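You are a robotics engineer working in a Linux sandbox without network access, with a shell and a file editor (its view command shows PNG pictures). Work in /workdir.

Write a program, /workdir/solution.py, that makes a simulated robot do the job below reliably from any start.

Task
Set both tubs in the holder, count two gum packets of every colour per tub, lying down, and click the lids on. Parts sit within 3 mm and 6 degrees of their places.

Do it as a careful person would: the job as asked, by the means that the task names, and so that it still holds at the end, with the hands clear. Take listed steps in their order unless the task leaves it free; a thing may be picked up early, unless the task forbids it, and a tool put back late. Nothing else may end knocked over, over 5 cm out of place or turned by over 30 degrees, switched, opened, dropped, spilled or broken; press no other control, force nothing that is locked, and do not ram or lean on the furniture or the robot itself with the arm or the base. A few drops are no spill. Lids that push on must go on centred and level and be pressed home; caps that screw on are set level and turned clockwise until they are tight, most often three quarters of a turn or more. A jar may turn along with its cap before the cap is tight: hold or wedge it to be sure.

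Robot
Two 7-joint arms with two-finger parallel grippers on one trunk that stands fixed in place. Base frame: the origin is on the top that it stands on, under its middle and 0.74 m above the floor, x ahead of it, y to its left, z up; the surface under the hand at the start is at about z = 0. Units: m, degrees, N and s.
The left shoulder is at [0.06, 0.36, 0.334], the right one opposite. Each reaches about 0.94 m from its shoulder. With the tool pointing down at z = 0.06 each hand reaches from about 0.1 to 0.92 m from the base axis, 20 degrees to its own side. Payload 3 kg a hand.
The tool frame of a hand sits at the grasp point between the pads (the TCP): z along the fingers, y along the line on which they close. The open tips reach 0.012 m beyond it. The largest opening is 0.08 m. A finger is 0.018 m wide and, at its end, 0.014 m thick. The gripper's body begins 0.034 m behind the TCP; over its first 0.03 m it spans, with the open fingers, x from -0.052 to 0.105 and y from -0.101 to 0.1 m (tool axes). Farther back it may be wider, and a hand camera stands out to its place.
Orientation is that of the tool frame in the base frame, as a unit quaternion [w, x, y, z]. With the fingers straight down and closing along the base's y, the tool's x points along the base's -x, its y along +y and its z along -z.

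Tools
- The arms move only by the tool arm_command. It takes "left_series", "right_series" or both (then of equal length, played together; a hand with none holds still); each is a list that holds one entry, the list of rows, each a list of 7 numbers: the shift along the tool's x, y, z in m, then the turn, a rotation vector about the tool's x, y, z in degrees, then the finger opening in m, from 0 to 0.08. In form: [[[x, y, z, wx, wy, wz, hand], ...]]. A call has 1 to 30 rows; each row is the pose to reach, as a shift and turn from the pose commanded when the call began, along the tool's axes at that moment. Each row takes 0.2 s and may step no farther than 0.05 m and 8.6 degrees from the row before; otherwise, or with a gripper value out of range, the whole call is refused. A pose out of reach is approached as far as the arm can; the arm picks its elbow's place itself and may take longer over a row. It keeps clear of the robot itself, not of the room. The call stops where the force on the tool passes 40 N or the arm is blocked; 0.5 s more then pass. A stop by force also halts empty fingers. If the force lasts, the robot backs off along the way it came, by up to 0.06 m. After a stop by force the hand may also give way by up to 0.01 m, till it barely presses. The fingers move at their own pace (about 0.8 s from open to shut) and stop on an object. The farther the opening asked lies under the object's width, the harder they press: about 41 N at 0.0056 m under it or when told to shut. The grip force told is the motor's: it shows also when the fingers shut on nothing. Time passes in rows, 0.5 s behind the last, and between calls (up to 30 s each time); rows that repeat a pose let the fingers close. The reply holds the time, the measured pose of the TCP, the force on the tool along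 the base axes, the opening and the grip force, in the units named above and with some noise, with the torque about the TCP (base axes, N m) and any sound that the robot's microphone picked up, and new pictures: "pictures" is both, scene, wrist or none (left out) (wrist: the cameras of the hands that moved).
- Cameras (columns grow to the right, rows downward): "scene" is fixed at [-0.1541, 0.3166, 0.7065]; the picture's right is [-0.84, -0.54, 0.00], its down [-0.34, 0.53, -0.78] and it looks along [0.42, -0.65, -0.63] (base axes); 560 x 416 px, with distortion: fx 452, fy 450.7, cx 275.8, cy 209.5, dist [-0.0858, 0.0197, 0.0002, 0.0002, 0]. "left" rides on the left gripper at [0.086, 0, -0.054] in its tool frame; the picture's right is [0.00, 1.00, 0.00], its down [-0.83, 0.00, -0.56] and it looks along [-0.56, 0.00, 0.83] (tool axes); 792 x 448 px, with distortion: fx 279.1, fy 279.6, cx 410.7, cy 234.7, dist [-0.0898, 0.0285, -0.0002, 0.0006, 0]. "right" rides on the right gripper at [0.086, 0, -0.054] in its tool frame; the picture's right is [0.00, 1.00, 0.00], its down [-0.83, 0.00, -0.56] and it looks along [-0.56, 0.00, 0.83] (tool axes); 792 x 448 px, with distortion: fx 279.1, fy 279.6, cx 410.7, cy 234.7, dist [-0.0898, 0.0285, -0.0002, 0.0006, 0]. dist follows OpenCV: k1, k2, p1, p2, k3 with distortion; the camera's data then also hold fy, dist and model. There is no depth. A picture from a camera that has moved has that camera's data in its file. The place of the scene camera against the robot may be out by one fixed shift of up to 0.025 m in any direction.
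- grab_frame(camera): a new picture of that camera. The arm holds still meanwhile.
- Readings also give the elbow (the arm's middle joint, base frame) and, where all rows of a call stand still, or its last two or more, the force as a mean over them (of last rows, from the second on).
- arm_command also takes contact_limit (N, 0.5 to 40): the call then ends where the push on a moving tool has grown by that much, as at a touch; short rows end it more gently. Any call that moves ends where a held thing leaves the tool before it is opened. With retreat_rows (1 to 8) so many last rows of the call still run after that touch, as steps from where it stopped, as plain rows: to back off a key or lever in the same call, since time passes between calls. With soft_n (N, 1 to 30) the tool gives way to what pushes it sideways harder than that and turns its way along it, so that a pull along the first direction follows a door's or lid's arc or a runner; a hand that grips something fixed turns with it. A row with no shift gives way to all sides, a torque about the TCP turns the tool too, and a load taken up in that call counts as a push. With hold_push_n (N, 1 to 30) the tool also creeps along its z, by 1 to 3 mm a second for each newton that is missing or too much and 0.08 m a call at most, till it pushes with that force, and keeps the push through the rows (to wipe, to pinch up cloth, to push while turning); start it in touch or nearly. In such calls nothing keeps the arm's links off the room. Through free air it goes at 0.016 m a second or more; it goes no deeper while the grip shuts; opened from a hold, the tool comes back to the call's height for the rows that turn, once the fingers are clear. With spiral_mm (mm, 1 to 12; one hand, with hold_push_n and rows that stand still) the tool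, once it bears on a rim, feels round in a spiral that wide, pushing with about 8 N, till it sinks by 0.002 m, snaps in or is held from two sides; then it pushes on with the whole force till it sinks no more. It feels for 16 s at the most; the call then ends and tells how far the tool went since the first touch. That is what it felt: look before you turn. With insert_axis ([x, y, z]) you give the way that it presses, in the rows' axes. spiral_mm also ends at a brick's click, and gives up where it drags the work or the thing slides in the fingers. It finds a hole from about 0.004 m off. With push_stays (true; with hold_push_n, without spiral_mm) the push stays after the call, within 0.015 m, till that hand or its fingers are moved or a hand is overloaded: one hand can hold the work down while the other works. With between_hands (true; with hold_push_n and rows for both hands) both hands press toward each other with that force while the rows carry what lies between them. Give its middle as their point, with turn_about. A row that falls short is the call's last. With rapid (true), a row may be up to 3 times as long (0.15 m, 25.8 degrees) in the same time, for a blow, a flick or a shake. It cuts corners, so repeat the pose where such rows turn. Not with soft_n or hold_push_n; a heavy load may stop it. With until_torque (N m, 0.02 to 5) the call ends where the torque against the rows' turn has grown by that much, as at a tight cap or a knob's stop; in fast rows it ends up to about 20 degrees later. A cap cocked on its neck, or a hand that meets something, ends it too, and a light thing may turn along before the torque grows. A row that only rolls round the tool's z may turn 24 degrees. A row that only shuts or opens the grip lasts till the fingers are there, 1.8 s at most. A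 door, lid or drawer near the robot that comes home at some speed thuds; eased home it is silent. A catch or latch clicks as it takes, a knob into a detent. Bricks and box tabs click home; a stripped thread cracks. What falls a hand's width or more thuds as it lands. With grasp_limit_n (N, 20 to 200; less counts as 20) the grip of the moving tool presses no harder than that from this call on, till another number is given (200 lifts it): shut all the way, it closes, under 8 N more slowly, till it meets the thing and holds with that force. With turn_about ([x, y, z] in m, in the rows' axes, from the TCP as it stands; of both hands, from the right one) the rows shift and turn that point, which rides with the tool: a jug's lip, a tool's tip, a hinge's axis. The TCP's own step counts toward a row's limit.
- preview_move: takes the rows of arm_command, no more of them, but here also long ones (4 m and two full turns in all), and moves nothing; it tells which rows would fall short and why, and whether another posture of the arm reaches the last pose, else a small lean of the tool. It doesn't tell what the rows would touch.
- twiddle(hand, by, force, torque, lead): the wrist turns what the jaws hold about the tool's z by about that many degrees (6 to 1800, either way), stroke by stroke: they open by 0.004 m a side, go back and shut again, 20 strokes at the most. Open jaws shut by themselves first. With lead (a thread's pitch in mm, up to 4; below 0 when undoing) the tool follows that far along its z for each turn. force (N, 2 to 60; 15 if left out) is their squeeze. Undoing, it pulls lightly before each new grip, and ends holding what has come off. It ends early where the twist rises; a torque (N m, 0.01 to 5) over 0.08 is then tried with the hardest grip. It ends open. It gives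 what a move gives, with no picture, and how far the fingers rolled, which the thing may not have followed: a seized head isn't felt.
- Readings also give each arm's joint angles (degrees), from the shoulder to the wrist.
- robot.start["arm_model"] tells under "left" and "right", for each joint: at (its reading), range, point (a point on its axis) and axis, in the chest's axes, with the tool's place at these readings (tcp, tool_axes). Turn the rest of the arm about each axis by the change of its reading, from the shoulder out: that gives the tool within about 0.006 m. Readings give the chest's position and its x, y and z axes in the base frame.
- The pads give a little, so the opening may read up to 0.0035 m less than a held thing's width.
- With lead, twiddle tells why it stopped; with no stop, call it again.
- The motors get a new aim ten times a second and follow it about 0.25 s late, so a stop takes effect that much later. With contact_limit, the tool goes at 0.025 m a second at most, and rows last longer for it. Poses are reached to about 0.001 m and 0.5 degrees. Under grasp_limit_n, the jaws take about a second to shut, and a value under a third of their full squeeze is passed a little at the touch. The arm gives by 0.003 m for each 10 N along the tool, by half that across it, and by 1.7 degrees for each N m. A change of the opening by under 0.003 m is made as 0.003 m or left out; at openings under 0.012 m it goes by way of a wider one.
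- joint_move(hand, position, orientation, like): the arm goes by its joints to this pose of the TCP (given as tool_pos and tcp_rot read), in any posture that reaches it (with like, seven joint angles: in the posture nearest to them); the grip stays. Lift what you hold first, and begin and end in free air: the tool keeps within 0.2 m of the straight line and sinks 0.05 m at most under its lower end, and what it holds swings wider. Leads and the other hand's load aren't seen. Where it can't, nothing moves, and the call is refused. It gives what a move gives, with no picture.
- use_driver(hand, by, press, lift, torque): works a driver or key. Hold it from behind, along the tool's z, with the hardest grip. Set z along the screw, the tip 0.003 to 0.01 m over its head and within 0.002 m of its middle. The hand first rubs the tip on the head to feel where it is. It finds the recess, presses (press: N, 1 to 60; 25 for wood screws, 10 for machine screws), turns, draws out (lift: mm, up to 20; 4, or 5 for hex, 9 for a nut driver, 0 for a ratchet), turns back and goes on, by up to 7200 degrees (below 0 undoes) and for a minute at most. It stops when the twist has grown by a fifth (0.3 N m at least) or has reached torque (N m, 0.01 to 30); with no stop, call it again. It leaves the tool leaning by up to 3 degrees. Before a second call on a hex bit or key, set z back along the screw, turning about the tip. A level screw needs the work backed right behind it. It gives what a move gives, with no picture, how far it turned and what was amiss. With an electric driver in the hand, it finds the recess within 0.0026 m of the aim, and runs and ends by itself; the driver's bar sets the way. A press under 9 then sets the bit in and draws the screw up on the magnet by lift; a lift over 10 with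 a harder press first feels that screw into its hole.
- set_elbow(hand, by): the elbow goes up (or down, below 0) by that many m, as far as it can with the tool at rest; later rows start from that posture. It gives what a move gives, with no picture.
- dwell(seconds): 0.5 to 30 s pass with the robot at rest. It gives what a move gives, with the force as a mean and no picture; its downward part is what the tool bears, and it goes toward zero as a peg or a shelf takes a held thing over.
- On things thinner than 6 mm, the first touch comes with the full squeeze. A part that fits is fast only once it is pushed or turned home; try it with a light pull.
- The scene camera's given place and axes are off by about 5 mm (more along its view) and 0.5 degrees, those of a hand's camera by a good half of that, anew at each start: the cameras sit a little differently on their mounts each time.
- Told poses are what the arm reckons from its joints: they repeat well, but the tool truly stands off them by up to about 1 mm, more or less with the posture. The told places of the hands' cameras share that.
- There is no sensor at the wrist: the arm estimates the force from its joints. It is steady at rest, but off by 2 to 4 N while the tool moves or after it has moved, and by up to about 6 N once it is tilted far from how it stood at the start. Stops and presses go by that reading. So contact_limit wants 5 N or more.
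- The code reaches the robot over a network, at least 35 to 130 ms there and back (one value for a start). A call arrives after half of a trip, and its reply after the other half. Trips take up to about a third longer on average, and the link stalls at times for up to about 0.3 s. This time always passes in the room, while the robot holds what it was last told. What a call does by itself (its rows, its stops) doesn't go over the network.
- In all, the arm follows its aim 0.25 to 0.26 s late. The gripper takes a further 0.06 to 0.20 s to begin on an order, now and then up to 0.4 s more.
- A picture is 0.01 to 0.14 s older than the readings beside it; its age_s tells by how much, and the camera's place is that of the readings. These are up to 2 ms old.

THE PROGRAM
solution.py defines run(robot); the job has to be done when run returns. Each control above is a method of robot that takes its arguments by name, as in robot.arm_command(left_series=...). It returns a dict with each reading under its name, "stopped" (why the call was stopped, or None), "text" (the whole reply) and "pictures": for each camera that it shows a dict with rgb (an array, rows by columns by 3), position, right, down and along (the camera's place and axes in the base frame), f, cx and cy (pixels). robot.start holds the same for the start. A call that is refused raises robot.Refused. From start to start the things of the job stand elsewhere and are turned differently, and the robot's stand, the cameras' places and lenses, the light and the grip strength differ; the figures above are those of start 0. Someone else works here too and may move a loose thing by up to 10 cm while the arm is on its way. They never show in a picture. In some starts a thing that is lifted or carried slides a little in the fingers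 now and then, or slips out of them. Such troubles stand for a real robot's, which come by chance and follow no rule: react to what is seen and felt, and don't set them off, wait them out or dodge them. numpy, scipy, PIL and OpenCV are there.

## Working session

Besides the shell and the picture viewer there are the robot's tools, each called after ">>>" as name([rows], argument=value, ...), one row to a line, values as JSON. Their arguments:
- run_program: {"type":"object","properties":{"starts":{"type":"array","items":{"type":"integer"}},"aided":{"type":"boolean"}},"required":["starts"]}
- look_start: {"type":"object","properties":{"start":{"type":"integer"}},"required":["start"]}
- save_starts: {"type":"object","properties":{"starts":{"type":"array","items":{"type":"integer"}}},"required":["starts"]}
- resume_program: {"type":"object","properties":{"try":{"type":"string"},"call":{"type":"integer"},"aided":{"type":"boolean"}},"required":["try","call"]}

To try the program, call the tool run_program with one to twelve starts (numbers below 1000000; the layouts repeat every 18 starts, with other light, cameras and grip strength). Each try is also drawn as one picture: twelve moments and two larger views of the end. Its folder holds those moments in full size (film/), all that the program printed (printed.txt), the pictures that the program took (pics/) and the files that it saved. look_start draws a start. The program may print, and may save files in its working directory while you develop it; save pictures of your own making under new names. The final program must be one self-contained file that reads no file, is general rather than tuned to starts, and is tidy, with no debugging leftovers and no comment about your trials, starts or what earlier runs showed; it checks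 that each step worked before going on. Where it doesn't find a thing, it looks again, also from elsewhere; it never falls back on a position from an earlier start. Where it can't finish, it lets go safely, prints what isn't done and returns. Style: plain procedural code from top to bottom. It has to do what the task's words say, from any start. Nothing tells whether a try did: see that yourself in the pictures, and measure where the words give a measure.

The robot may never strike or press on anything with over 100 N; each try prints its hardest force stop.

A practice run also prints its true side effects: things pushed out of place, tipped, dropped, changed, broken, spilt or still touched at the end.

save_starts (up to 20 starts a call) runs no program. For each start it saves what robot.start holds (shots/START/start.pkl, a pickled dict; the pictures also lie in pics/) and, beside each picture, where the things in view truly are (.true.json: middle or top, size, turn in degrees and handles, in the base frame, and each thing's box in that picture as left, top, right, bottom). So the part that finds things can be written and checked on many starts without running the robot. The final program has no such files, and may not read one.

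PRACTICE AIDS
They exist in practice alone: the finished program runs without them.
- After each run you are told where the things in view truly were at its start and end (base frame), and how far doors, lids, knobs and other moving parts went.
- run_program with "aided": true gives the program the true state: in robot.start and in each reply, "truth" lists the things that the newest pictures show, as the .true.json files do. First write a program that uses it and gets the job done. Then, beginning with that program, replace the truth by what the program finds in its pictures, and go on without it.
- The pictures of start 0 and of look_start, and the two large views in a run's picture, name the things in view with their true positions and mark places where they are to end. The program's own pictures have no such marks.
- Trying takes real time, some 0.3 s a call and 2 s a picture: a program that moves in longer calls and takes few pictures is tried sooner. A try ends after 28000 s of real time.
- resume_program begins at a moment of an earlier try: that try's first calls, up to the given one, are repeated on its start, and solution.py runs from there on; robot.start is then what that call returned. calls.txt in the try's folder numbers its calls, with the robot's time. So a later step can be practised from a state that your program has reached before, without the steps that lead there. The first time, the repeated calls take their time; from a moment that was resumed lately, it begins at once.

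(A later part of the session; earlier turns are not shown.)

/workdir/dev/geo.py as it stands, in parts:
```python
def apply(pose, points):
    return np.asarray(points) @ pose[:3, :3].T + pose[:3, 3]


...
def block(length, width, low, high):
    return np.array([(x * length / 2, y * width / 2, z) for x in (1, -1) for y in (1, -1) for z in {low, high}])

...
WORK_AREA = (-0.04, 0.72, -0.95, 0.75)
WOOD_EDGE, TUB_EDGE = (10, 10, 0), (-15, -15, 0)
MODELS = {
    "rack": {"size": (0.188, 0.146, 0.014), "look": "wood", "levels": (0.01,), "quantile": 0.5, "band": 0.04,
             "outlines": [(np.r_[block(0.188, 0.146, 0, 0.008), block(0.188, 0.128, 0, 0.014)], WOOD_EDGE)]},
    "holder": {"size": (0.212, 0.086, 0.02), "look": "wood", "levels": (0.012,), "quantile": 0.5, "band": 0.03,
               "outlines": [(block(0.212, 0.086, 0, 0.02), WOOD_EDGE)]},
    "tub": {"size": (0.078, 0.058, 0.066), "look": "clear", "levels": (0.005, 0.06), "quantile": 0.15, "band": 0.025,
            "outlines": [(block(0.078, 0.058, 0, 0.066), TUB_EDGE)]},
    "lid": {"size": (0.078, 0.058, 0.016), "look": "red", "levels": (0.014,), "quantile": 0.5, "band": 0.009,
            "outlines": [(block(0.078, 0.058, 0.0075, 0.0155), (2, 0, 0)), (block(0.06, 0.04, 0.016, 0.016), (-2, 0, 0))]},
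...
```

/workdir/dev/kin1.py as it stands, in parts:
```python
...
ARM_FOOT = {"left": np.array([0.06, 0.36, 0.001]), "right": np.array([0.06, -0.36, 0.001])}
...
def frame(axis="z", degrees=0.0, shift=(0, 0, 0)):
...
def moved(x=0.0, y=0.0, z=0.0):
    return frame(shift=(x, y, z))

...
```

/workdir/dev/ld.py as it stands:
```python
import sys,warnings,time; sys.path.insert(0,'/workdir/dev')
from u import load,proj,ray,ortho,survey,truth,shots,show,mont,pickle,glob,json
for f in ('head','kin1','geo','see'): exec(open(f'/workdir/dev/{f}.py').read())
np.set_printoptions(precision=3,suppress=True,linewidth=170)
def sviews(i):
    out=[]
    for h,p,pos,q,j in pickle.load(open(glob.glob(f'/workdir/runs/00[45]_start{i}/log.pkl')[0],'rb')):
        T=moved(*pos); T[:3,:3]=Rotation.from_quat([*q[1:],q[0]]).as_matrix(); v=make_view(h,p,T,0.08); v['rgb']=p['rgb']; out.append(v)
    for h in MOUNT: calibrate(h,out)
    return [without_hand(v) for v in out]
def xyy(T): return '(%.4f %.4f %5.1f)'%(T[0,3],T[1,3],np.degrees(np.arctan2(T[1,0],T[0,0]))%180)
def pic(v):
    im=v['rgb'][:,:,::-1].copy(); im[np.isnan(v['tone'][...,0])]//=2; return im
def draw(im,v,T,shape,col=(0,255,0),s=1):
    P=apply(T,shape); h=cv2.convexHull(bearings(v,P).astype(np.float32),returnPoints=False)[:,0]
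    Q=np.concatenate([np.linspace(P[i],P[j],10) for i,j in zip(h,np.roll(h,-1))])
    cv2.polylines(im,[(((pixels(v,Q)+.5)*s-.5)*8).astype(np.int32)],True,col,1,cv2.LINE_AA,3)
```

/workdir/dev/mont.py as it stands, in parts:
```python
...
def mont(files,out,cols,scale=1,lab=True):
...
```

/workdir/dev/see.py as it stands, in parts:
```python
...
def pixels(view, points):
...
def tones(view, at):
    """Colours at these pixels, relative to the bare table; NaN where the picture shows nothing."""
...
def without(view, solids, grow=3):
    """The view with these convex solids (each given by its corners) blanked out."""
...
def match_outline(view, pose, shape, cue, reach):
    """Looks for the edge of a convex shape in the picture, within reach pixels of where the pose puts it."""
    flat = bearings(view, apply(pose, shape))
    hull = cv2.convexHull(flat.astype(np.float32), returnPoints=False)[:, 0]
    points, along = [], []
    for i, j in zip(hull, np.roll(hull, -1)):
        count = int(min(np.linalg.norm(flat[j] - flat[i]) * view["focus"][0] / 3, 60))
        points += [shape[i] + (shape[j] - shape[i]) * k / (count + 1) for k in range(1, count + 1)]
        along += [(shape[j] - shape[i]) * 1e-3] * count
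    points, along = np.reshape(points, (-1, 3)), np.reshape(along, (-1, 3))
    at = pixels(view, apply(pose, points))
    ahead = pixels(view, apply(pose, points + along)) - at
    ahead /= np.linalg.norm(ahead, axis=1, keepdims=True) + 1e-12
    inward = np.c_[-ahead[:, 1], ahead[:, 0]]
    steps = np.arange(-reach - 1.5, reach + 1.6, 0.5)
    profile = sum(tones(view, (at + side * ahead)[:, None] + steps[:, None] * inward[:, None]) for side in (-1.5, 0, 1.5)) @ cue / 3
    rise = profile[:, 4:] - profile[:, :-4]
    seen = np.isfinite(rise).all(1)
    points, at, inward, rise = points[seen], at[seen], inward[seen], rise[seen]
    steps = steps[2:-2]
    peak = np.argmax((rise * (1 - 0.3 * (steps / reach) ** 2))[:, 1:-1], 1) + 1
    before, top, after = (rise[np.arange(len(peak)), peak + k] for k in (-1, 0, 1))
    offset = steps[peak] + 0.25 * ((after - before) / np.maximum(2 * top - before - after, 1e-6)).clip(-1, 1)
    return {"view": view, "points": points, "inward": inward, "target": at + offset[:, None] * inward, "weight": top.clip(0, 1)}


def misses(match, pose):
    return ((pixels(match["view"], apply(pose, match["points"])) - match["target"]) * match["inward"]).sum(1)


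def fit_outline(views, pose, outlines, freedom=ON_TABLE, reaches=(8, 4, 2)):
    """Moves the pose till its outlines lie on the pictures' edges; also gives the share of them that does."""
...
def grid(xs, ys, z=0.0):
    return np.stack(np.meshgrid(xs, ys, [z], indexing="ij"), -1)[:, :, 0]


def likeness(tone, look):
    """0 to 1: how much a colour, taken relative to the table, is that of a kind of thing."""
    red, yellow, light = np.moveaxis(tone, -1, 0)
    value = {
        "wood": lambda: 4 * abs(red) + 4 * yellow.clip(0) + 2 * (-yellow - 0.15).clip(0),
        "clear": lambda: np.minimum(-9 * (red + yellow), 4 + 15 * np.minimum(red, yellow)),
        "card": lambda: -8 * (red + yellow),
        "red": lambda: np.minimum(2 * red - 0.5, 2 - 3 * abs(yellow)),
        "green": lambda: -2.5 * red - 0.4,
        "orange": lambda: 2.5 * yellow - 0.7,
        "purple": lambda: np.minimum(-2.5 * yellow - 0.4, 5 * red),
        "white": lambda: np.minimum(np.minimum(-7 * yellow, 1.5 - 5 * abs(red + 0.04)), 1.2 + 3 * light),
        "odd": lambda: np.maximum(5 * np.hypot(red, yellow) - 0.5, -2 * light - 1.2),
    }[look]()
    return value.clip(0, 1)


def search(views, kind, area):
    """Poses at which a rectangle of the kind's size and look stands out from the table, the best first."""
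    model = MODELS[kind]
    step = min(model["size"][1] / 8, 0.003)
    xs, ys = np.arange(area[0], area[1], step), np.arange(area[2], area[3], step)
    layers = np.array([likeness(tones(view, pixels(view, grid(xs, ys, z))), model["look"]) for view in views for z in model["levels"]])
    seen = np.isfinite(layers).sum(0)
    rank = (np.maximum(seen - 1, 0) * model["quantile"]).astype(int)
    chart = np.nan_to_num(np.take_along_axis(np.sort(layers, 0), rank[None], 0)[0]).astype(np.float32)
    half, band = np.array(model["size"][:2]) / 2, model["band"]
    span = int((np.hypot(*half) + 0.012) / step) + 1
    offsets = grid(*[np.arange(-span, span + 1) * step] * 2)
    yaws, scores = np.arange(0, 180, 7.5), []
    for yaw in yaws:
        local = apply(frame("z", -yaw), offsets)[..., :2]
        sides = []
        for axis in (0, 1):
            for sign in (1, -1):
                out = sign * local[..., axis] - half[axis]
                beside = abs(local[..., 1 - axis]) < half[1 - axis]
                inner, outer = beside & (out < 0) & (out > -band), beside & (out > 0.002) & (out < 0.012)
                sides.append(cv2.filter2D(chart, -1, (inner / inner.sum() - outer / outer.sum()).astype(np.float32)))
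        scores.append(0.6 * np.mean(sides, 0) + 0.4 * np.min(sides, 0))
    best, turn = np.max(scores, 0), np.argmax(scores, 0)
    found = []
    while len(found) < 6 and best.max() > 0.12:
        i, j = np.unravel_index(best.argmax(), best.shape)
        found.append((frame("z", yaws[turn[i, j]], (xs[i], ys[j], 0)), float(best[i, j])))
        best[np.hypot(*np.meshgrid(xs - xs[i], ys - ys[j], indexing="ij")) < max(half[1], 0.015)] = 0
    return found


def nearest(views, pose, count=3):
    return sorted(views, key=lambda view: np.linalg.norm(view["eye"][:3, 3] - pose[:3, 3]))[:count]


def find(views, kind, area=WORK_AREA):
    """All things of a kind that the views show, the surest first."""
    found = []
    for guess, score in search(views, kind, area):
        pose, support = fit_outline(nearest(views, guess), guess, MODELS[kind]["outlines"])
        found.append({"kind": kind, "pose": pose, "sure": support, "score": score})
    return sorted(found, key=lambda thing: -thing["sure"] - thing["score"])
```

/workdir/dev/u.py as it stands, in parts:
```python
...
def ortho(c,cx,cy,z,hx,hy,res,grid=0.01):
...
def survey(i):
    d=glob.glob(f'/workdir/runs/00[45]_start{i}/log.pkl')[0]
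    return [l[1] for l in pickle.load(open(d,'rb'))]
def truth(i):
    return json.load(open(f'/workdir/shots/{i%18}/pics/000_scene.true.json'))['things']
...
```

View /workdir/v/a.png

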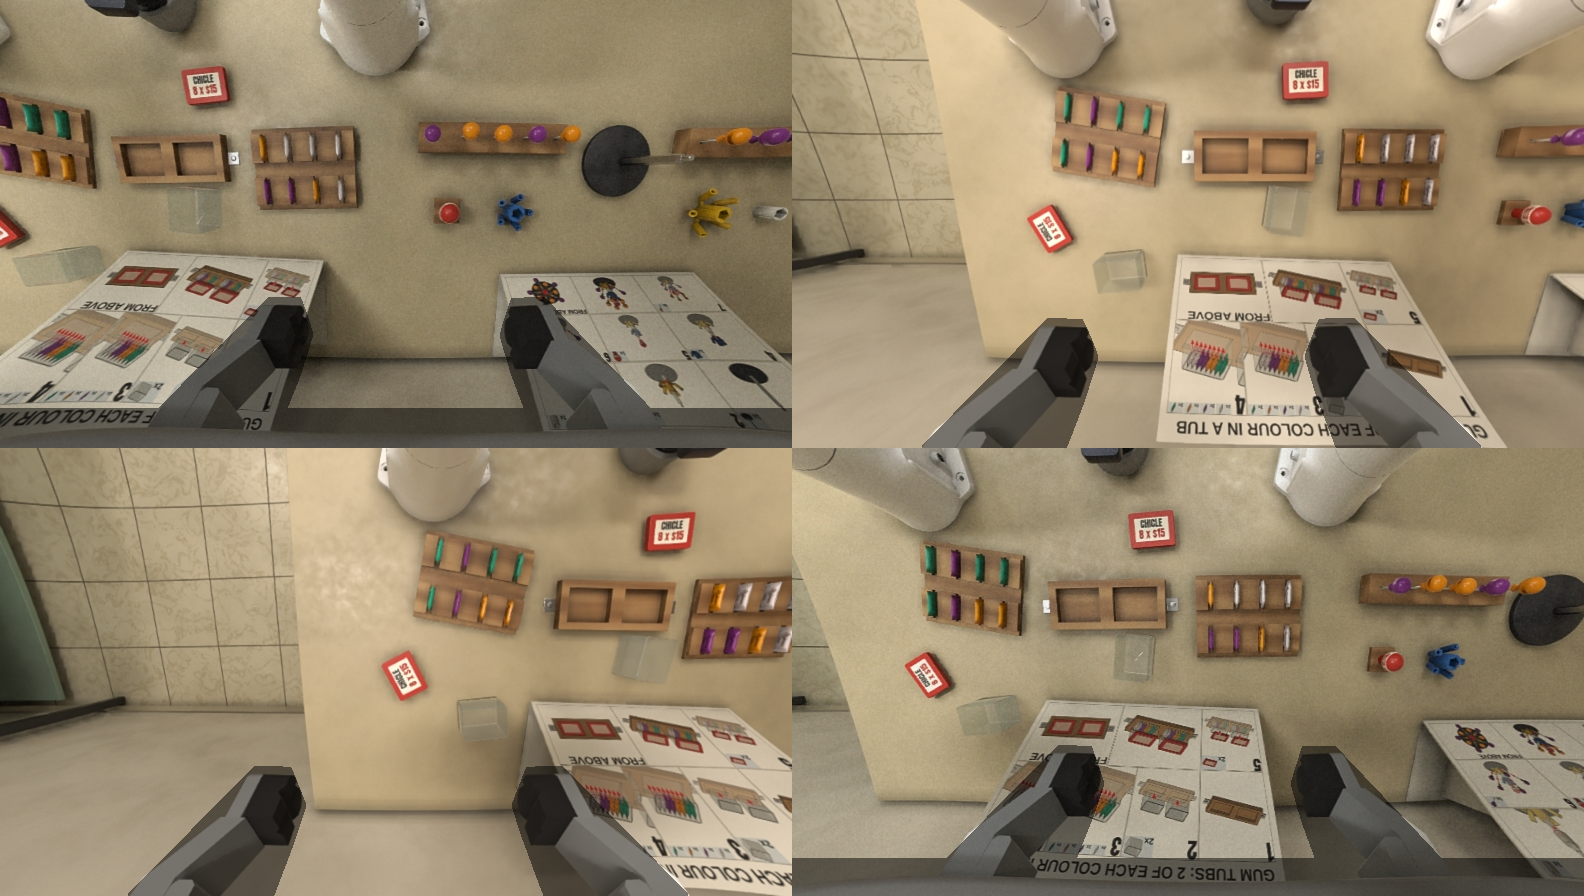

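```bash
cd /workdir && cat > dev/t2.py <<'E'
exec(open('/workdir/dev/ld.py').read())
def card(w,d,h): return np.array([(x,y*w/2,z) for x,z in((0,0.001),(d,h)) for y in(1,-1)])
def fitcard(V,x,y,w=0.41):
    p=np.array([x,y,0,w,0.17,0.266])
    for reach in(20,12,6,3,2):
        T=frame('z',p[2],(p[0],p[1],0)); sh=card(*p[3:])
        ms=[match_outline(v,T,sh,np.array([-6,-6,3.]),reach) for v in V]; ms=[m for m in ms if len(m['points'])]
        p0=p.copy()
        def f(q):
            return np.concatenate([misses({**m,'points':m['points']*(q[4]/p0[4],q[3]/p0[3],q[5]/p0[5])},frame('z',q[2],(q[0],q[1],0)))*m['weight'] for m in ms])
        r=least_squares(f,p,loss='cauchy',f_scale=reach/4,x_scale=(1,1,300,1,1,1)); p=r.x
    print(p,np.median(abs(r.fun))); return frame('z',p[2],(p[0],p[1],0)),card(*p[3:])
ims=[]
for i,cs in((5,[(0.465,0.036)]),(0,[(0.54,-0.33),(0.55,0.6)]),(7,[(0.545,-0.43),(0.54,0.5)]),(12,[(0.545,-0.08)])):
    V=sviews(i); F=[fitcard(V,*c) for c in cs]
    for v in (V[0],V[1]):
        im=pic(v)
        for T,sh in F: draw(im,v,T,sh)
        ims.append(im)
mont(ims[:6],'v/a.png',2)
ims=[]
for i in (0,5,10,11,14,1):
    V=sviews(i)
    for t in truth(i):
        if 'tub' in t['name']:
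            T=frame('z',t['yaw'],(*t['centre'][:2],0)); v=nearest(V,T)[0]; u,w=pixels(v,np.array(t['centre'])).astype(int)
            sl=np.s_[max(w-45,0):w+45,u-50:u+50]; tn=v['tone'][sl]-TABLE_TONE[v['hand']]
            a=np.dstack([(128-700*(tn[...,0]+tn[...,1])).clip(0,255)]*3); a=np.nan_to_num(a).astype(np.uint8)
            ims.append(cv2.resize(np.concatenate([v['rgb'][sl][:,:,::-1],a],1),None,fx=2.5,fy=2.5))
mont(ims,'v/b.png',3)
E
python3 dev/t2.py
```

```text
[ 0.458  0.04  -2.472  0.42   0.186  0.334] 0.2671101121114324
[ 0.539 -0.321  0.167  0.422  0.19   0.344] 0.2772959384738307
[ 0.547  0.595 -0.048  0.422  0.175  0.311] 0.16643506880244954
[ 0.546 -0.431 -0.024  0.424  0.092  0.163] 0.20699486992943647
[0.543 0.495 0.182 0.421 0.214 0.363] 0.32330521998233736
[ 0.546 -0.08  -0.013  0.419  0.252  0.487] 0.41440698010711535
```

View /workdir/v/a.png

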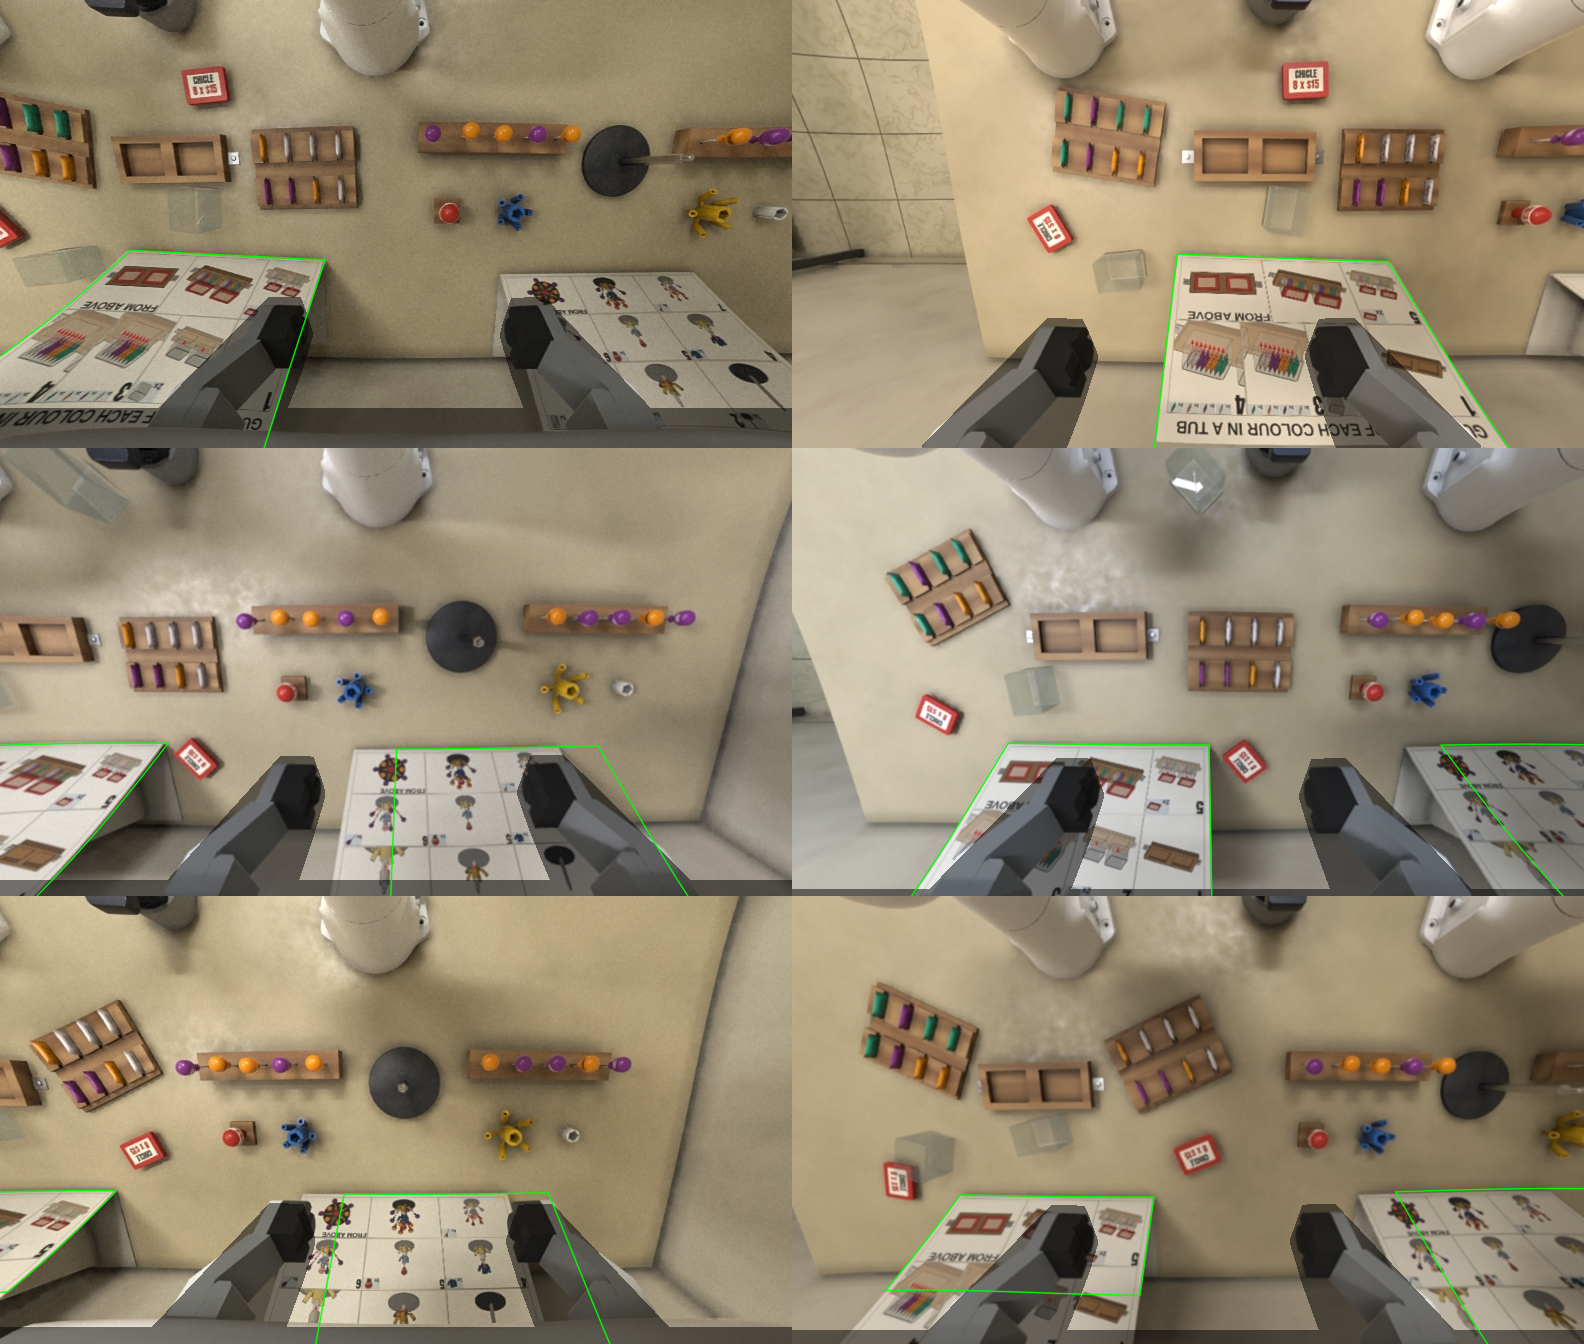

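View /workdir/v/b.png

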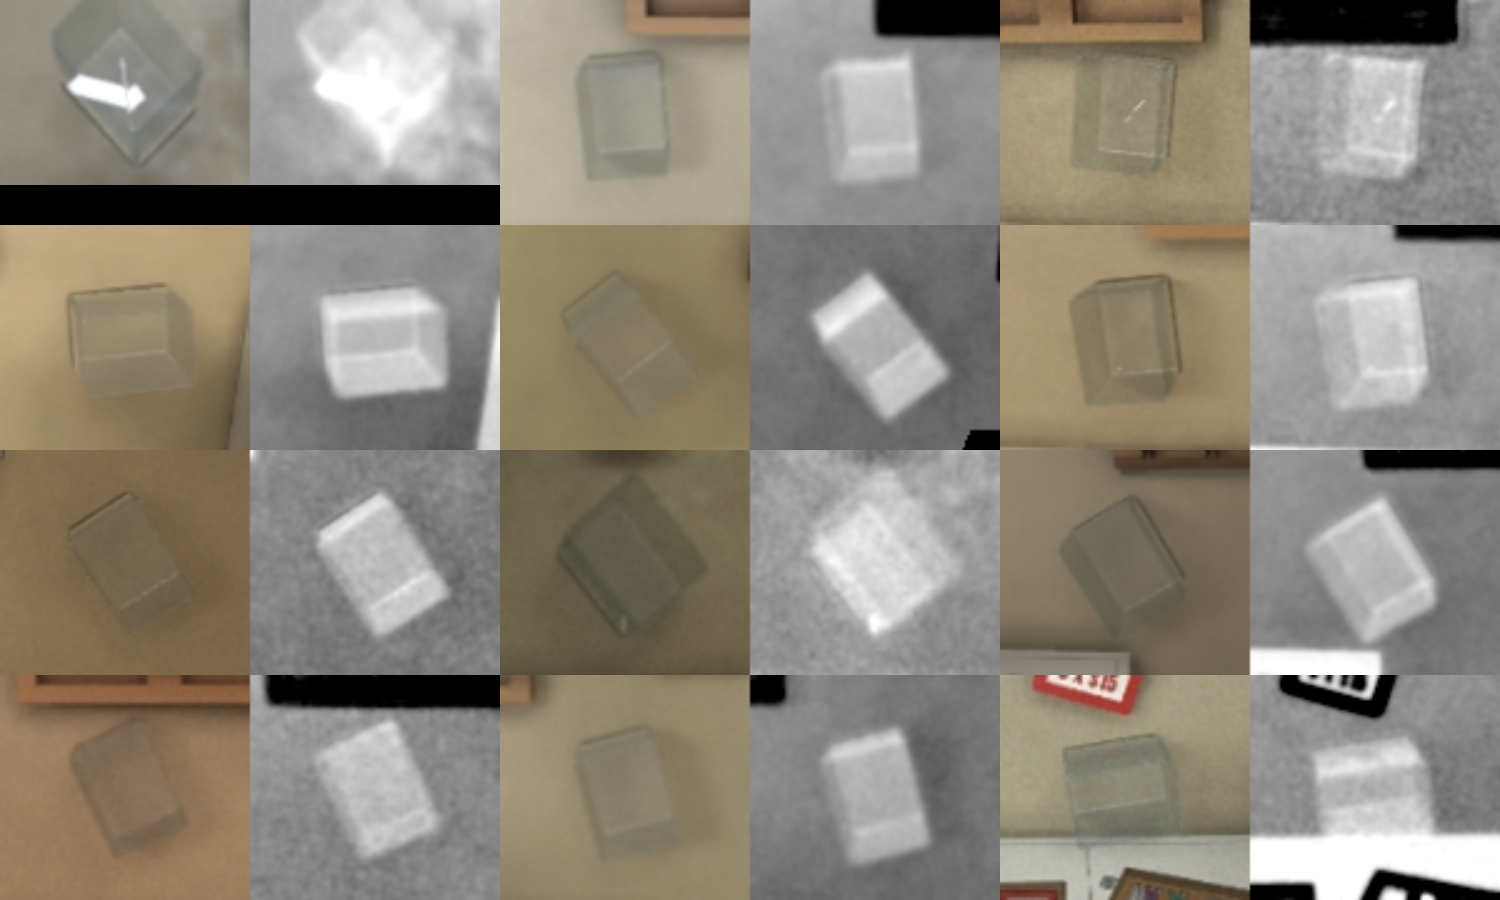

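```bash
cd /workdir && python3 - <<'E'
s=open('dev/see.py').read()
s=s.replace("steps = np.arange(-reach - 1.5, reach + 1.6, 0.5)","steps = np.arange(-reach - 2, reach + 2.1, 0.5)")
s=s.replace("rise = profile[:, 4:] - profile[:, :-4]","rise = profile[:, 6:] - profile[:, :-6]").replace("steps = steps[2:-2]","steps = steps[3:-3]")
s=s.replace('''"odd": lambda: np.maximum(5 * np.hypot(red, yellow) - 0.5, -2 * light - 1.2),''','''"odd": lambda: np.maximum(4 * np.hypot(red, yellow.clip(0)) - 0.5, -2 * light - 1.6),''')
s=s.replace("yaws, scores = np.arange(0, 180, 7.5), []","yaws, scores = model.get(\"yaws\", np.arange(-90, 90, 7.5)), []")
s=s[:s.index('def find(')]+'''def find(views, kind, area=WORK_AREA):
    """All things of a kind that the views show, the surest first."""
    model = MODELS[kind]
    found = []
    for guess, score in search(views, kind, area):
        pose, support = fit_outline(nearest(views, guess), guess, model["outlines"], reaches=model.get("reaches", (8, 4, 2)))
        found.append({"kind": kind, "pose": pose, "sure": (support + score) / 2})
    kept = []
    for thing in sorted(found, key=lambda thing: -thing["sure"]):
        if thing["sure"] > model["least"] and all(apart(thing["pose"], other["pose"]) > model["size"][1] * 0.8 for other in kept):
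            kept.append(thing)
    return kept


def solid(thing):
    """The corners of the room that a thing takes up."""
    if thing["kind"] == "card":
        return apply(thing["pose"], np.r_[CARD_FACE, CARD_FACE[:2] + (0.196, 0, 0)])
    length, width, height = MODELS[thing["kind"]]["size"]
    return apply(thing["pose"], block(length, width, 0, 0.029 if thing["kind"] == "rack" else height))


def clutter(views):
    """Boxes round whatever else stands on the table: strongly coloured or dark from every side."""
    xs, ys, zs = np.arange(0.1, 0.7, 0.008), np.arange(-0.95, 0.9, 0.008), np.arange(0.01, 0.2, 0.01)
    filled = []
    for z in zs:
        votes = np.array([likeness(tones(view, pixels(view, grid(xs, ys, z))), "odd") for view in views])
        filled.append(((votes > 0.5).sum(0) >= 2) & ~(votes <= 0.5).any(0))
    filled = np.array(filled)
    count, labels = cv2.connectedComponents(cv2.dilate(filled.any(0).astype(np.uint8), np.ones((2, 2), np.uint8)))
    boxes = []
    for label in range(1, count):
        k, i, j = np.nonzero(filled & (labels == label))
        if len(k) >= 6:
            low, high = np.array([xs[i.min()], ys[j.min()], 0]) - 0.008, np.array([xs[i.max()], ys[j.max()], zs[k.max()]]) + 0.008
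            boxes.append((moved(*(low + high) / 2), (high - low) / 2))
    return boxes


def corners(box):
    pose, half = box
    return apply(pose, block(2 * half[0], 2 * half[1], -half[2], half[2]))


def find_everything(views):
    views = [without(view, [corners(box) for box in ROBOT_BOXES]) for view in views]
    things = []
    for kind, count in (("card", 2), ("rack", 2), ("holder", 1), ("lid", 2), ("tub", 2)):
        found = find(views, kind)[:count]
        views = [without(view, [solid(thing) for thing in found], 1) for view in views]
        things += found
    return things, clutter(views)
'''
open('dev/see.py','w').write(s)
g=open('dev/geo.py').read()
g=g.replace('MOUNT =','''
def apart(a, b):
    return float(np.linalg.norm((a - b)[:2, 3]))

MOUNT =''',1)
g=g.replace('MODELS = {','''CARD_FACE = np.array([(x - 0.03, y, z) for x, z in ((0, 0.001), (0.147, 0.266)) for y in (0.21, -0.21)])
ROBOT_BOXES = [(moved(0, 0.003, 0.06), (0.05, 0.05, 0.06)), (moved(-0.01, 0.003, 0.13), (0.088, 0.028, 0.022)),
               (frame("y", -11.7, (-0.088, 0.01, 0.55)), (0.025, 0.025, 0.45))]
ROBOT_BOXES += [(moved(x + dx, y, z), half) for x, y, _ in ARM_FOOT.values()
                for dx, z, half in ((-0.04, 0.02, (0.113, 0.09, 0.02)), (0, 0.17, (0.06, 0.06, 0.17)))]
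MODELS = {
    "card": {"size": (0.06, 0.42, 0.266), "look": "card", "levels": (0.005,), "quantile": 0.3, "band": 0.02, "least": 0.0,
             "yaws": np.arange(-12, 12.1, 2), "reaches": (14, 8, 4, 2), "outlines": [(CARD_FACE, (-6, -6, 3))]},''')
g=g.replace('"band": 0.04,','"band": 0.04, "least": 0.0,').replace('"band": 0.03,','"band": 0.03, "least": 0.0,').replace('"band": 0.025,','"band": 0.025, "least": 0.0,').replace('"band": 0.009,','"band": 0.009, "least": 0.0,')
open('dev/geo.py','w').write(g)
E
sed -i 's/step = min(model\["size"\]\[1\] \/ 8, 0.003)/step = min(min(model["size"][:2]) \/ 8, 0.003)/; s/< max(half\[1\], 0.015)\]/< max(half[1], 0.015)]/' dev/see.py
cat > dev/t1.py <<'E'
exec(open('/workdir/dev/ld.py').read())
f0=find
def find(views,kind,*a):
    F=f0(views,kind,*a); n=1 if kind=='holder' else 2
    print(kind,' '.join('%.2f'%f['sure'] for f in F[:n]),'/',' '.join('%.2f'%f['sure'] for f in F[n:n+1]),end='  '); return F
ims=[]
for i in map(int,sys.argv[1:]):
    V=sviews(i); print(i,end=': ')
    things,cl=find_everything(V); pickle.dump((things,cl),open(f'v/w{i}.pkl','wb'))
    for t in truth(i):
        if 'tub' in t['name']:
            T=min([x['pose'] for x in things if x['kind']=='tub'],key=lambda T:np.linalg.norm(T[:2,3]-t['centre'][:2]))
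            print('[%.0f %.0f %.0f]'%(*((T[:2,3]-t['centre'][:2])*1000),(np.degrees(np.arctan2(T[1,0],T[0,0]))-t['yaw']+90)%180-90),end='')
    print()
    acc=np.array([ortho(c,0.35,-0.1,0.01,0.45,0.8,0.003,0) for c in survey(i)]).astype(float); acc[acc.sum(-1)==0]=np.nan
    warnings.simplefilter('ignore'); m=np.nan_to_num(np.nanmedian(acc,0)).astype(np.uint8); cv2.putText(m,str(i),(5,20),0,0.7,(0,255,255),2)
    px=lambda P:cv2.convexHull((np.c_[0.7-P[:,1],0.8-P[:,0]]/0.003).astype(np.int32))
    for t in things: cv2.polylines(m,[px(solid(t))],True,(0,255,0),1)
    for b in cl: cv2.polylines(m,[px(corners(b))],True,(255,0,0),1); cv2.putText(m,'%d'%(b[1][2]*200),tuple(px(corners(b))[0,0].tolist()),0,0.35,(255,255,255),1)
    ims.append(m)
mont(ims,'v/b.png',3)
E
time python3 dev/t1.py $(seq 0 17)
```

```text
0: card 0.63 0.40 / 0.13  rack 0.79 0.77 / 0.28  holder 0.81 / 0.32  lid 0.81 0.80 / 0.17  tub 0.44 0.42 / 0.37  [350 -306 -38][0 -2 0]
1: card 0.59 0.29 / 0.10  rack 0.82 0.66 / 0.27  holder 0.77 / 0.27  lid 0.73 0.64 / 0.42  tub 0.68 0.56 / 0.24  [2 -2 0][4 -4 1]
2: card 0.49 0.29 / 0.11  rack 0.78 0.74 / 0.33  holder 0.80 / 0.29  lid 0.86 0.82 / 0.16  tub 0.64 0.50 / 0.26  [1 2 -2][1 -0 0]
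3: card 0.43 0.13 / 0.13  rack 0.82 0.71 / 0.32  holder 0.74 / 0.23  lid 0.86 0.60 / 0.38  tub 0.51 0.39 / 0.27  [516 58 -79][-2 0 1]
4: card 0.44 0.30 / 0.10  rack 0.86 0.79 / 0.34  holder 0.82 / 0.28  lid 0.85 0.84 / 0.16  tub 0.83 0.62 / 0.42  [0 -1 0][-2 -3 1]
5: card 0.41 0.30 / 0.29  rack 0.79 0.74 / 0.33  holder 0.78 / 0.33  lid 0.82 0.79 / 0.19  tub 0.55 0.53 / 0.32  [-2 -3 1][-0 3 -4]
6: card 0.61 0.50 / 0.16  rack 0.78 0.70 / 0.30  holder 0.80 / 0.28  lid 0.76 0.63 / 0.15  tub 0.52 0.50 / 0.42  [0 0 0][-0 2 -2]
7: card 0.71 0.29 / 0.11  rack 0.83 0.77 / 0.31  holder 0.79 / 0.28  lid 0.81 0.77 / 0.19  tub 0.62 0.42 / 0.37  [-1 -1 1][1 -3 6]
8: card 0.40 0.26 / 0.13  rack 0.82 0.78 / 0.31  holder 0.77 / 0.26  lid 0.85 0.41 / 0.16  tub 0.49 0.47 / 0.37  [0 -3 1][1 -4 -1]
9: card 0.71 0.24 / 0.21  rack 0.78 0.77 / 0.29  holder 0.81 / 0.26  lid 0.82 0.77 / 0.19  tub 0.67 0.55 / 0.43  [0 -1 -1][278 407 -26]
10: card 0.46 0.21 / 0.10  rack 0.79 0.72 / 0.29  holder 0.77 / 0.30  lid 0.89 0.85 / 0.17  tub 0.66 0.53 / 0.48  [1 -0 0][51 513 34]
11: card 0.70 0.29 / 0.26  rack 0.82 0.76 / 0.33  holder 0.82 / 0.30  lid 0.89 0.85 / 0.17  tub 0.70 0.44 / 0.27  [-2 1 1][-3 1 -2]
12: card 0.45 0.30 / 0.11  rack 0.76 0.76 / 0.32  holder 0.74 / 0.25  lid 0.86 0.67 / 0.19  tub 0.59 0.54 / 0.32  [-2 4 -1][-2 2 -0]
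13: card 0.63 0.47 / 0.14  rack 0.79 0.77 / 0.26  holder 0.71 / 0.23  lid 0.87 0.77 / 0.18  tub 0.53 0.45 / 0.41  [2 -3 -0][1 -1 -2]
14: card 0.51 0.39 / 0.23  rack 0.82 0.70 / 0.28  holder 0.68 / 0.23  lid 0.79 0.62 / 0.17  tub 0.56 0.54 / 0.32  [-0 -3 -2][-2 -0 2]
15: card 0.46 0.31 / 0.28  rack 0.80 0.75 / 0.32  holder 0.80 / 0.26  lid 0.90 0.86 / 0.21  tub 0.49 0.47 / 0.35  [-1 -0 0][-3 -0 0]
16: card 0.47 0.28 / 0.14  rack 0.82 0.63 / 0.24  holder 0.73 / 0.27  lid 0.82 0.79 / 0.12  tub 0.62 0.59 / 0.55  [0 -2 0][1 -2 -1]
17: card 0.61 0.30 / 0.10  rack 0.85 0.73 / 0.31  holder 0.79 / 0.29  lid 0.85 0.66 / 0.17  tub 0.63 0.51 / 0.26  [-2 -2 0][1 -1 2]
real	1m56.474s
user	1m53.187s
sys	0m1.357s
```

View /workdir/v/b.png

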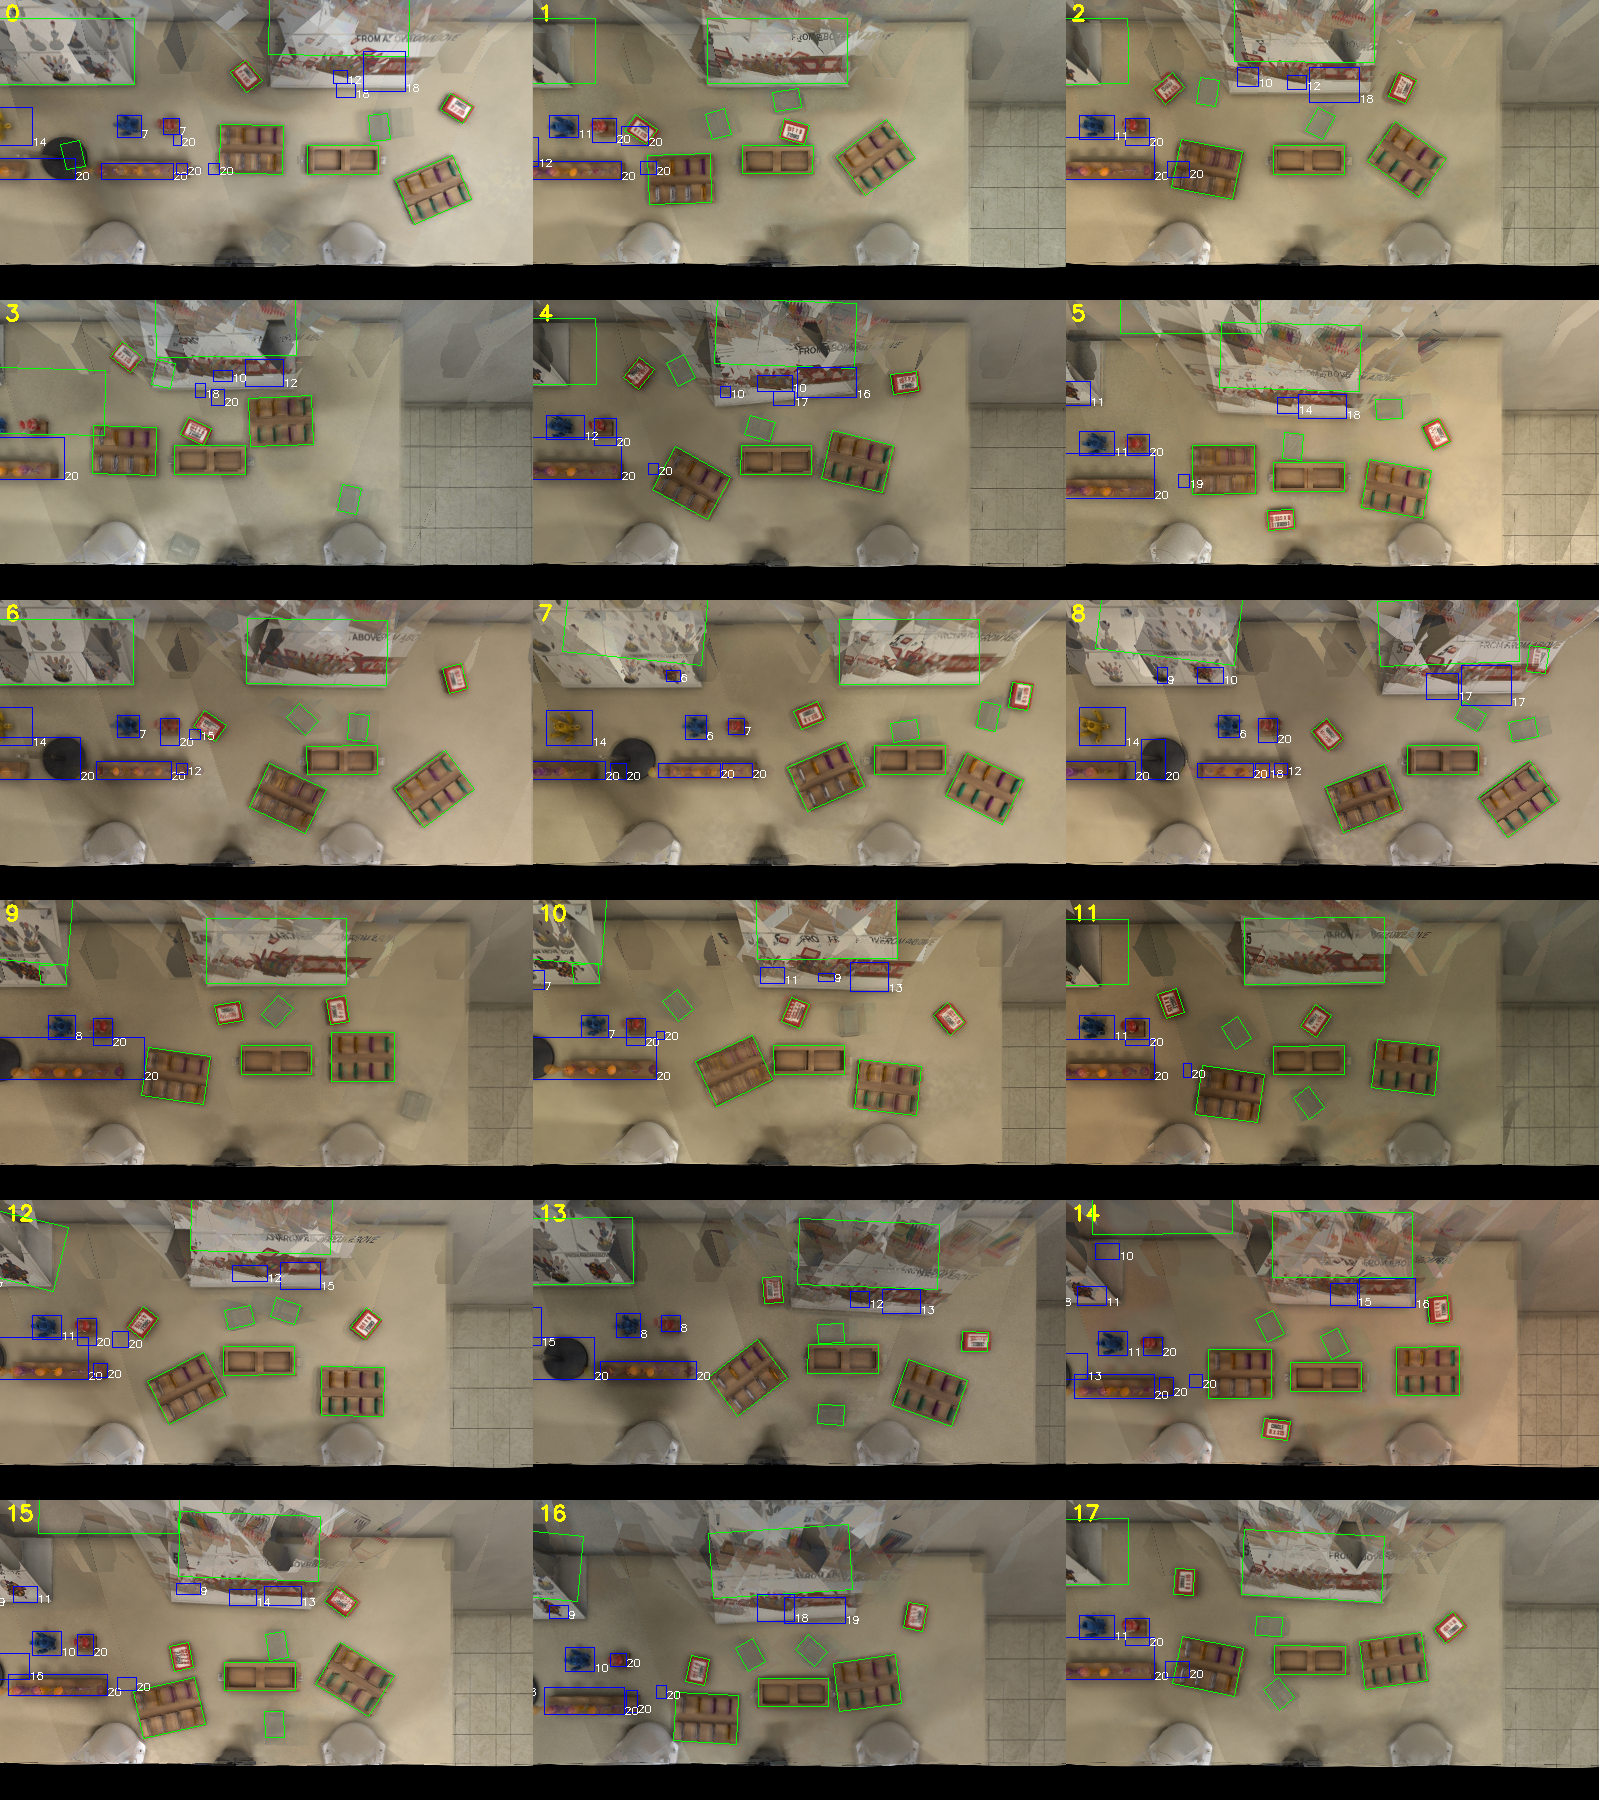

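```bash
cd /workdir && python3 - <<'E'
s=open('dev/see.py').read()
s=s.replace('''"card": lambda: -8 * (red + yellow),''','''"card": lambda: np.maximum(-7 * (red + yellow), 6 * abs(red) - 0.3),''')
s=s.replace('''"odd": lambda: np.maximum(4 * np.hypot(red, yellow.clip(0)) - 0.5, -2 * light - 1.6),''','''"odd": lambda: np.maximum(np.maximum(5 * red + 2 * yellow.clip(0), -3 * red), -2 * light - 1.4),''')
a=s.index('def search('); b=s.index('    half, band =')
s=s[:a]+'''def against_surround(layer, step, window):
    """Takes the slowly changing colour of the light out of a chart of the table."""
    skip = max(int(window / 9 / step), 1)
    coarse = np.pad(layer[::skip, ::skip], ((4, 4), (4, 4), (0, 0)), constant_values=np.nan)
    around = np.lib.stride_tricks.sliding_window_view(coarse, (9, 9), (0, 1))
    usual = np.nan_to_num(quantile(np.moveaxis(around.reshape(*around.shape[:3], 81), -1, 0), 0.5))
    return layer - cv2.resize(usual.clip((-0.15, -0.2, -0.8), (0.15, 0.2, 0.8)), layer.shape[1::-1])


def quantile(layers, share):
    """That quantile of the layers that hold a value, place by place."""
    rank = (np.maximum(np.isfinite(layers).sum(0) - 1, 0) * share).astype(int)
    return np.take_along_axis(np.sort(layers, 0), rank[None], 0)[0]


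def chart_of(views, model, area):
    """The table from above, showing how much each place looks like the model in the views."""
    step = min(min(model["size"][:2]) / 8, 0.003)
    xs, ys = np.arange(area[0], area[1], step), np.arange(area[2], area[3], step)
    layers = [tones(view, pixels(view, grid(xs, ys, z))) for view in views for z in model["levels"]]
    if "window" in model:
        layers = [against_surround(layer, step, model["window"]) for layer in layers]
    chart = quantile(likeness(np.array(layers), model["look"]), model["quantile"])
    return np.nan_to_num(chart).astype(np.float32), xs, ys, step


def search(views, model, area):
    """Poses at which a rectangle of the model's size and look stands out from the table, the best first."""
    chart, xs, ys, step = chart_of(views, model, area)
'''+s[b:]
s=s.replace("in search(views, kind, area)","in search(views, model, area)")
a=s.index('def clutter('); b=s.index('def corners(')
s=s[:a]+'''def clutter(views):
    """Tall boxes round whatever else stands on the table."""
    chart, xs, ys, step = chart_of(views, MODELS["clutter"], (0.1, 0.7, -0.95, 0.9))
    covered = cv2.morphologyEx((chart > 0.5).astype(np.uint8), cv2.MORPH_OPEN, np.ones((5, 5), np.uint8))
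    boxes = []
    for contour in cv2.findContours(covered, cv2.RETR_EXTERNAL, cv2.CHAIN_APPROX_SIMPLE)[0]:
        (x, y), size, yaw = cv2.minAreaRect(np.c_[xs[contour[:, 0, 1]], ys[contour[:, 0, 0]]].astype(np.float32))
        boxes.append((frame("z", yaw, (x, y, CLUTTER_HEIGHT / 2)), np.r_[np.array(size) / 2 + 0.008, CLUTTER_HEIGHT / 2]))
    return boxes


'''+s[b:]
open('dev/see.py','w').write(s)
g=open('dev/geo.py').read()
g=g.replace('MODELS = {','''CLUTTER_HEIGHT = 0.16
MODELS = {
    "clutter": {"size": (0.03, 0.03), "look": "odd", "levels": (0.02,), "quantile": 0.3, "window": 0.4},''')
g=g.replace('"band": 0.025,','"band": 0.025, "window": 0.25,')
open('dev/geo.py','w').write(g)
E
time python3 dev/t1.py $(seq 0 17)
```

```text
0: card 0.62 0.62 / 0.14  rack 0.79 0.77 / 0.28  holder 0.81 / 0.32  lid 0.81 0.79 / 0.17  tub 0.40 0.38 / 0.34  [-1 1 -1][0 -2 0]
1: card 0.57 0.31 / 0.14  rack 0.82 0.66 / 0.27  holder 0.77 / 0.27  lid 0.73 0.64 / 0.42  tub 0.61 0.60 / 0.16  [2 -2 0][4 -4 1]
2: card 0.39 0.31 / 0.18  rack 0.78 0.74 / 0.33  holder 0.80 / 0.29  lid 0.86 0.82 / 0.16  tub 0.64 0.39 / 0.26  [1 2 -2][1 -0 0]
3: card 0.60 0.37 / 0.09  rack 0.82 0.76 / 0.32  holder 0.74 / 0.29  lid 0.86 0.85 / 0.38  tub 0.39 0.30 / 0.18  [-4 -0 1][-2 0 1]
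4: card 0.35 0.32 / 0.15  rack 0.86 0.79 / 0.34  holder 0.82 / 0.28  lid 0.85 0.84 / 0.16  tub 0.66 0.54 / 0.38  [0 -1 0][-2 -3 1]
5: card 0.60 0.32 / 0.23  rack 0.79 0.74 / 0.33  holder 0.78 / 0.33  lid 0.82 0.79 / 0.19  tub 0.46 0.46 / 0.41  [-2 -3 1][-0 3 -4]
6: card 0.60 0.48 / 0.09  rack 0.78 0.70 / 0.30  holder 0.80 / 0.28  lid 0.76 0.63 / 0.15  tub 0.47 0.43 / 0.30  [0 0 0][-0 2 -2]
7: card 0.67 0.27 / 0.25  rack 0.83 0.77 / 0.35  holder 0.79 / 0.31  lid 0.78 0.77 / 0.19  tub 0.57 0.36 /   [-1 -1 1][1 -3 6]
8: card 0.65 0.63 / 0.23  rack 0.82 0.78 / 0.31  holder 0.77 / 0.26  lid 0.88 0.85 /   tub 0.42 0.38 / 0.28  [1 -3 1][1 -4 -1]
9: card 0.66 0.57 / 0.19  rack 0.78 0.77 / 0.29  holder 0.81 / 0.26  lid 0.82 0.77 / 0.19  tub 0.60 0.30 / 0.29  [0 -1 -1][278 407 -26]
10: card 0.65 0.47 / 0.16  rack 0.79 0.72 / 0.29  holder 0.77 / 0.24  lid 0.89 0.85 / 0.17  tub 0.71 0.38 / 0.35  [1 -0 0][1 -2 3]
11: card 0.64 0.32 / 0.08  rack 0.82 0.76 / 0.33  holder 0.82 / 0.30  lid 0.89 0.85 / 0.17  tub 0.70 0.40 / 0.20  [-2 1 1][-3 1 -2]
12: card 0.54 0.39 / 0.11  rack 0.76 0.76 / 0.32  holder 0.74 / 0.25  lid 0.86 0.67 / 0.19  tub 0.46 0.43 / 0.33  [-2 4 -1][-2 2 -0]
13: card 0.61 0.60 / 0.16  rack 0.79 0.77 / 0.26  holder 0.71 / 0.23  lid 0.87 0.86 / 0.18  tub 0.48 0.37 / 0.28  [2 -3 -0][1 -1 -2]
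14: card 0.42 0.37 / 0.30  rack 0.82 0.70 / 0.28  holder 0.68 / 0.23  lid 0.79 0.62 / 0.17  tub 0.51 0.46 / 0.35  [-0 -3 -2][-2 -0 2]
15: card 0.39 0.32 / 0.31  rack 0.80 0.75 / 0.25  holder 0.80 / 0.25  lid 0.90 0.86 / 0.21  tub 0.51 0.40 / 0.38  [-1 -0 0][232 -7 7]
16: card 0.36 0.31 / 0.31  rack 0.82 0.63 / 0.22  holder 0.73 / 0.25  lid 0.82 0.79 / 0.14  tub 0.55 0.54 / 0.34  [0 -2 0][1 -2 -1]
17: card 0.59 0.33 / 0.17  rack 0.85 0.73 / 0.31  holder 0.79 / 0.29  lid 0.85 0.66 / 0.17  tub 0.61 0.43 / 0.25  [-2 -2 0][1 -1 2]
real	1m59.144s
user	1m55.223s
sys	0m2.062s
```

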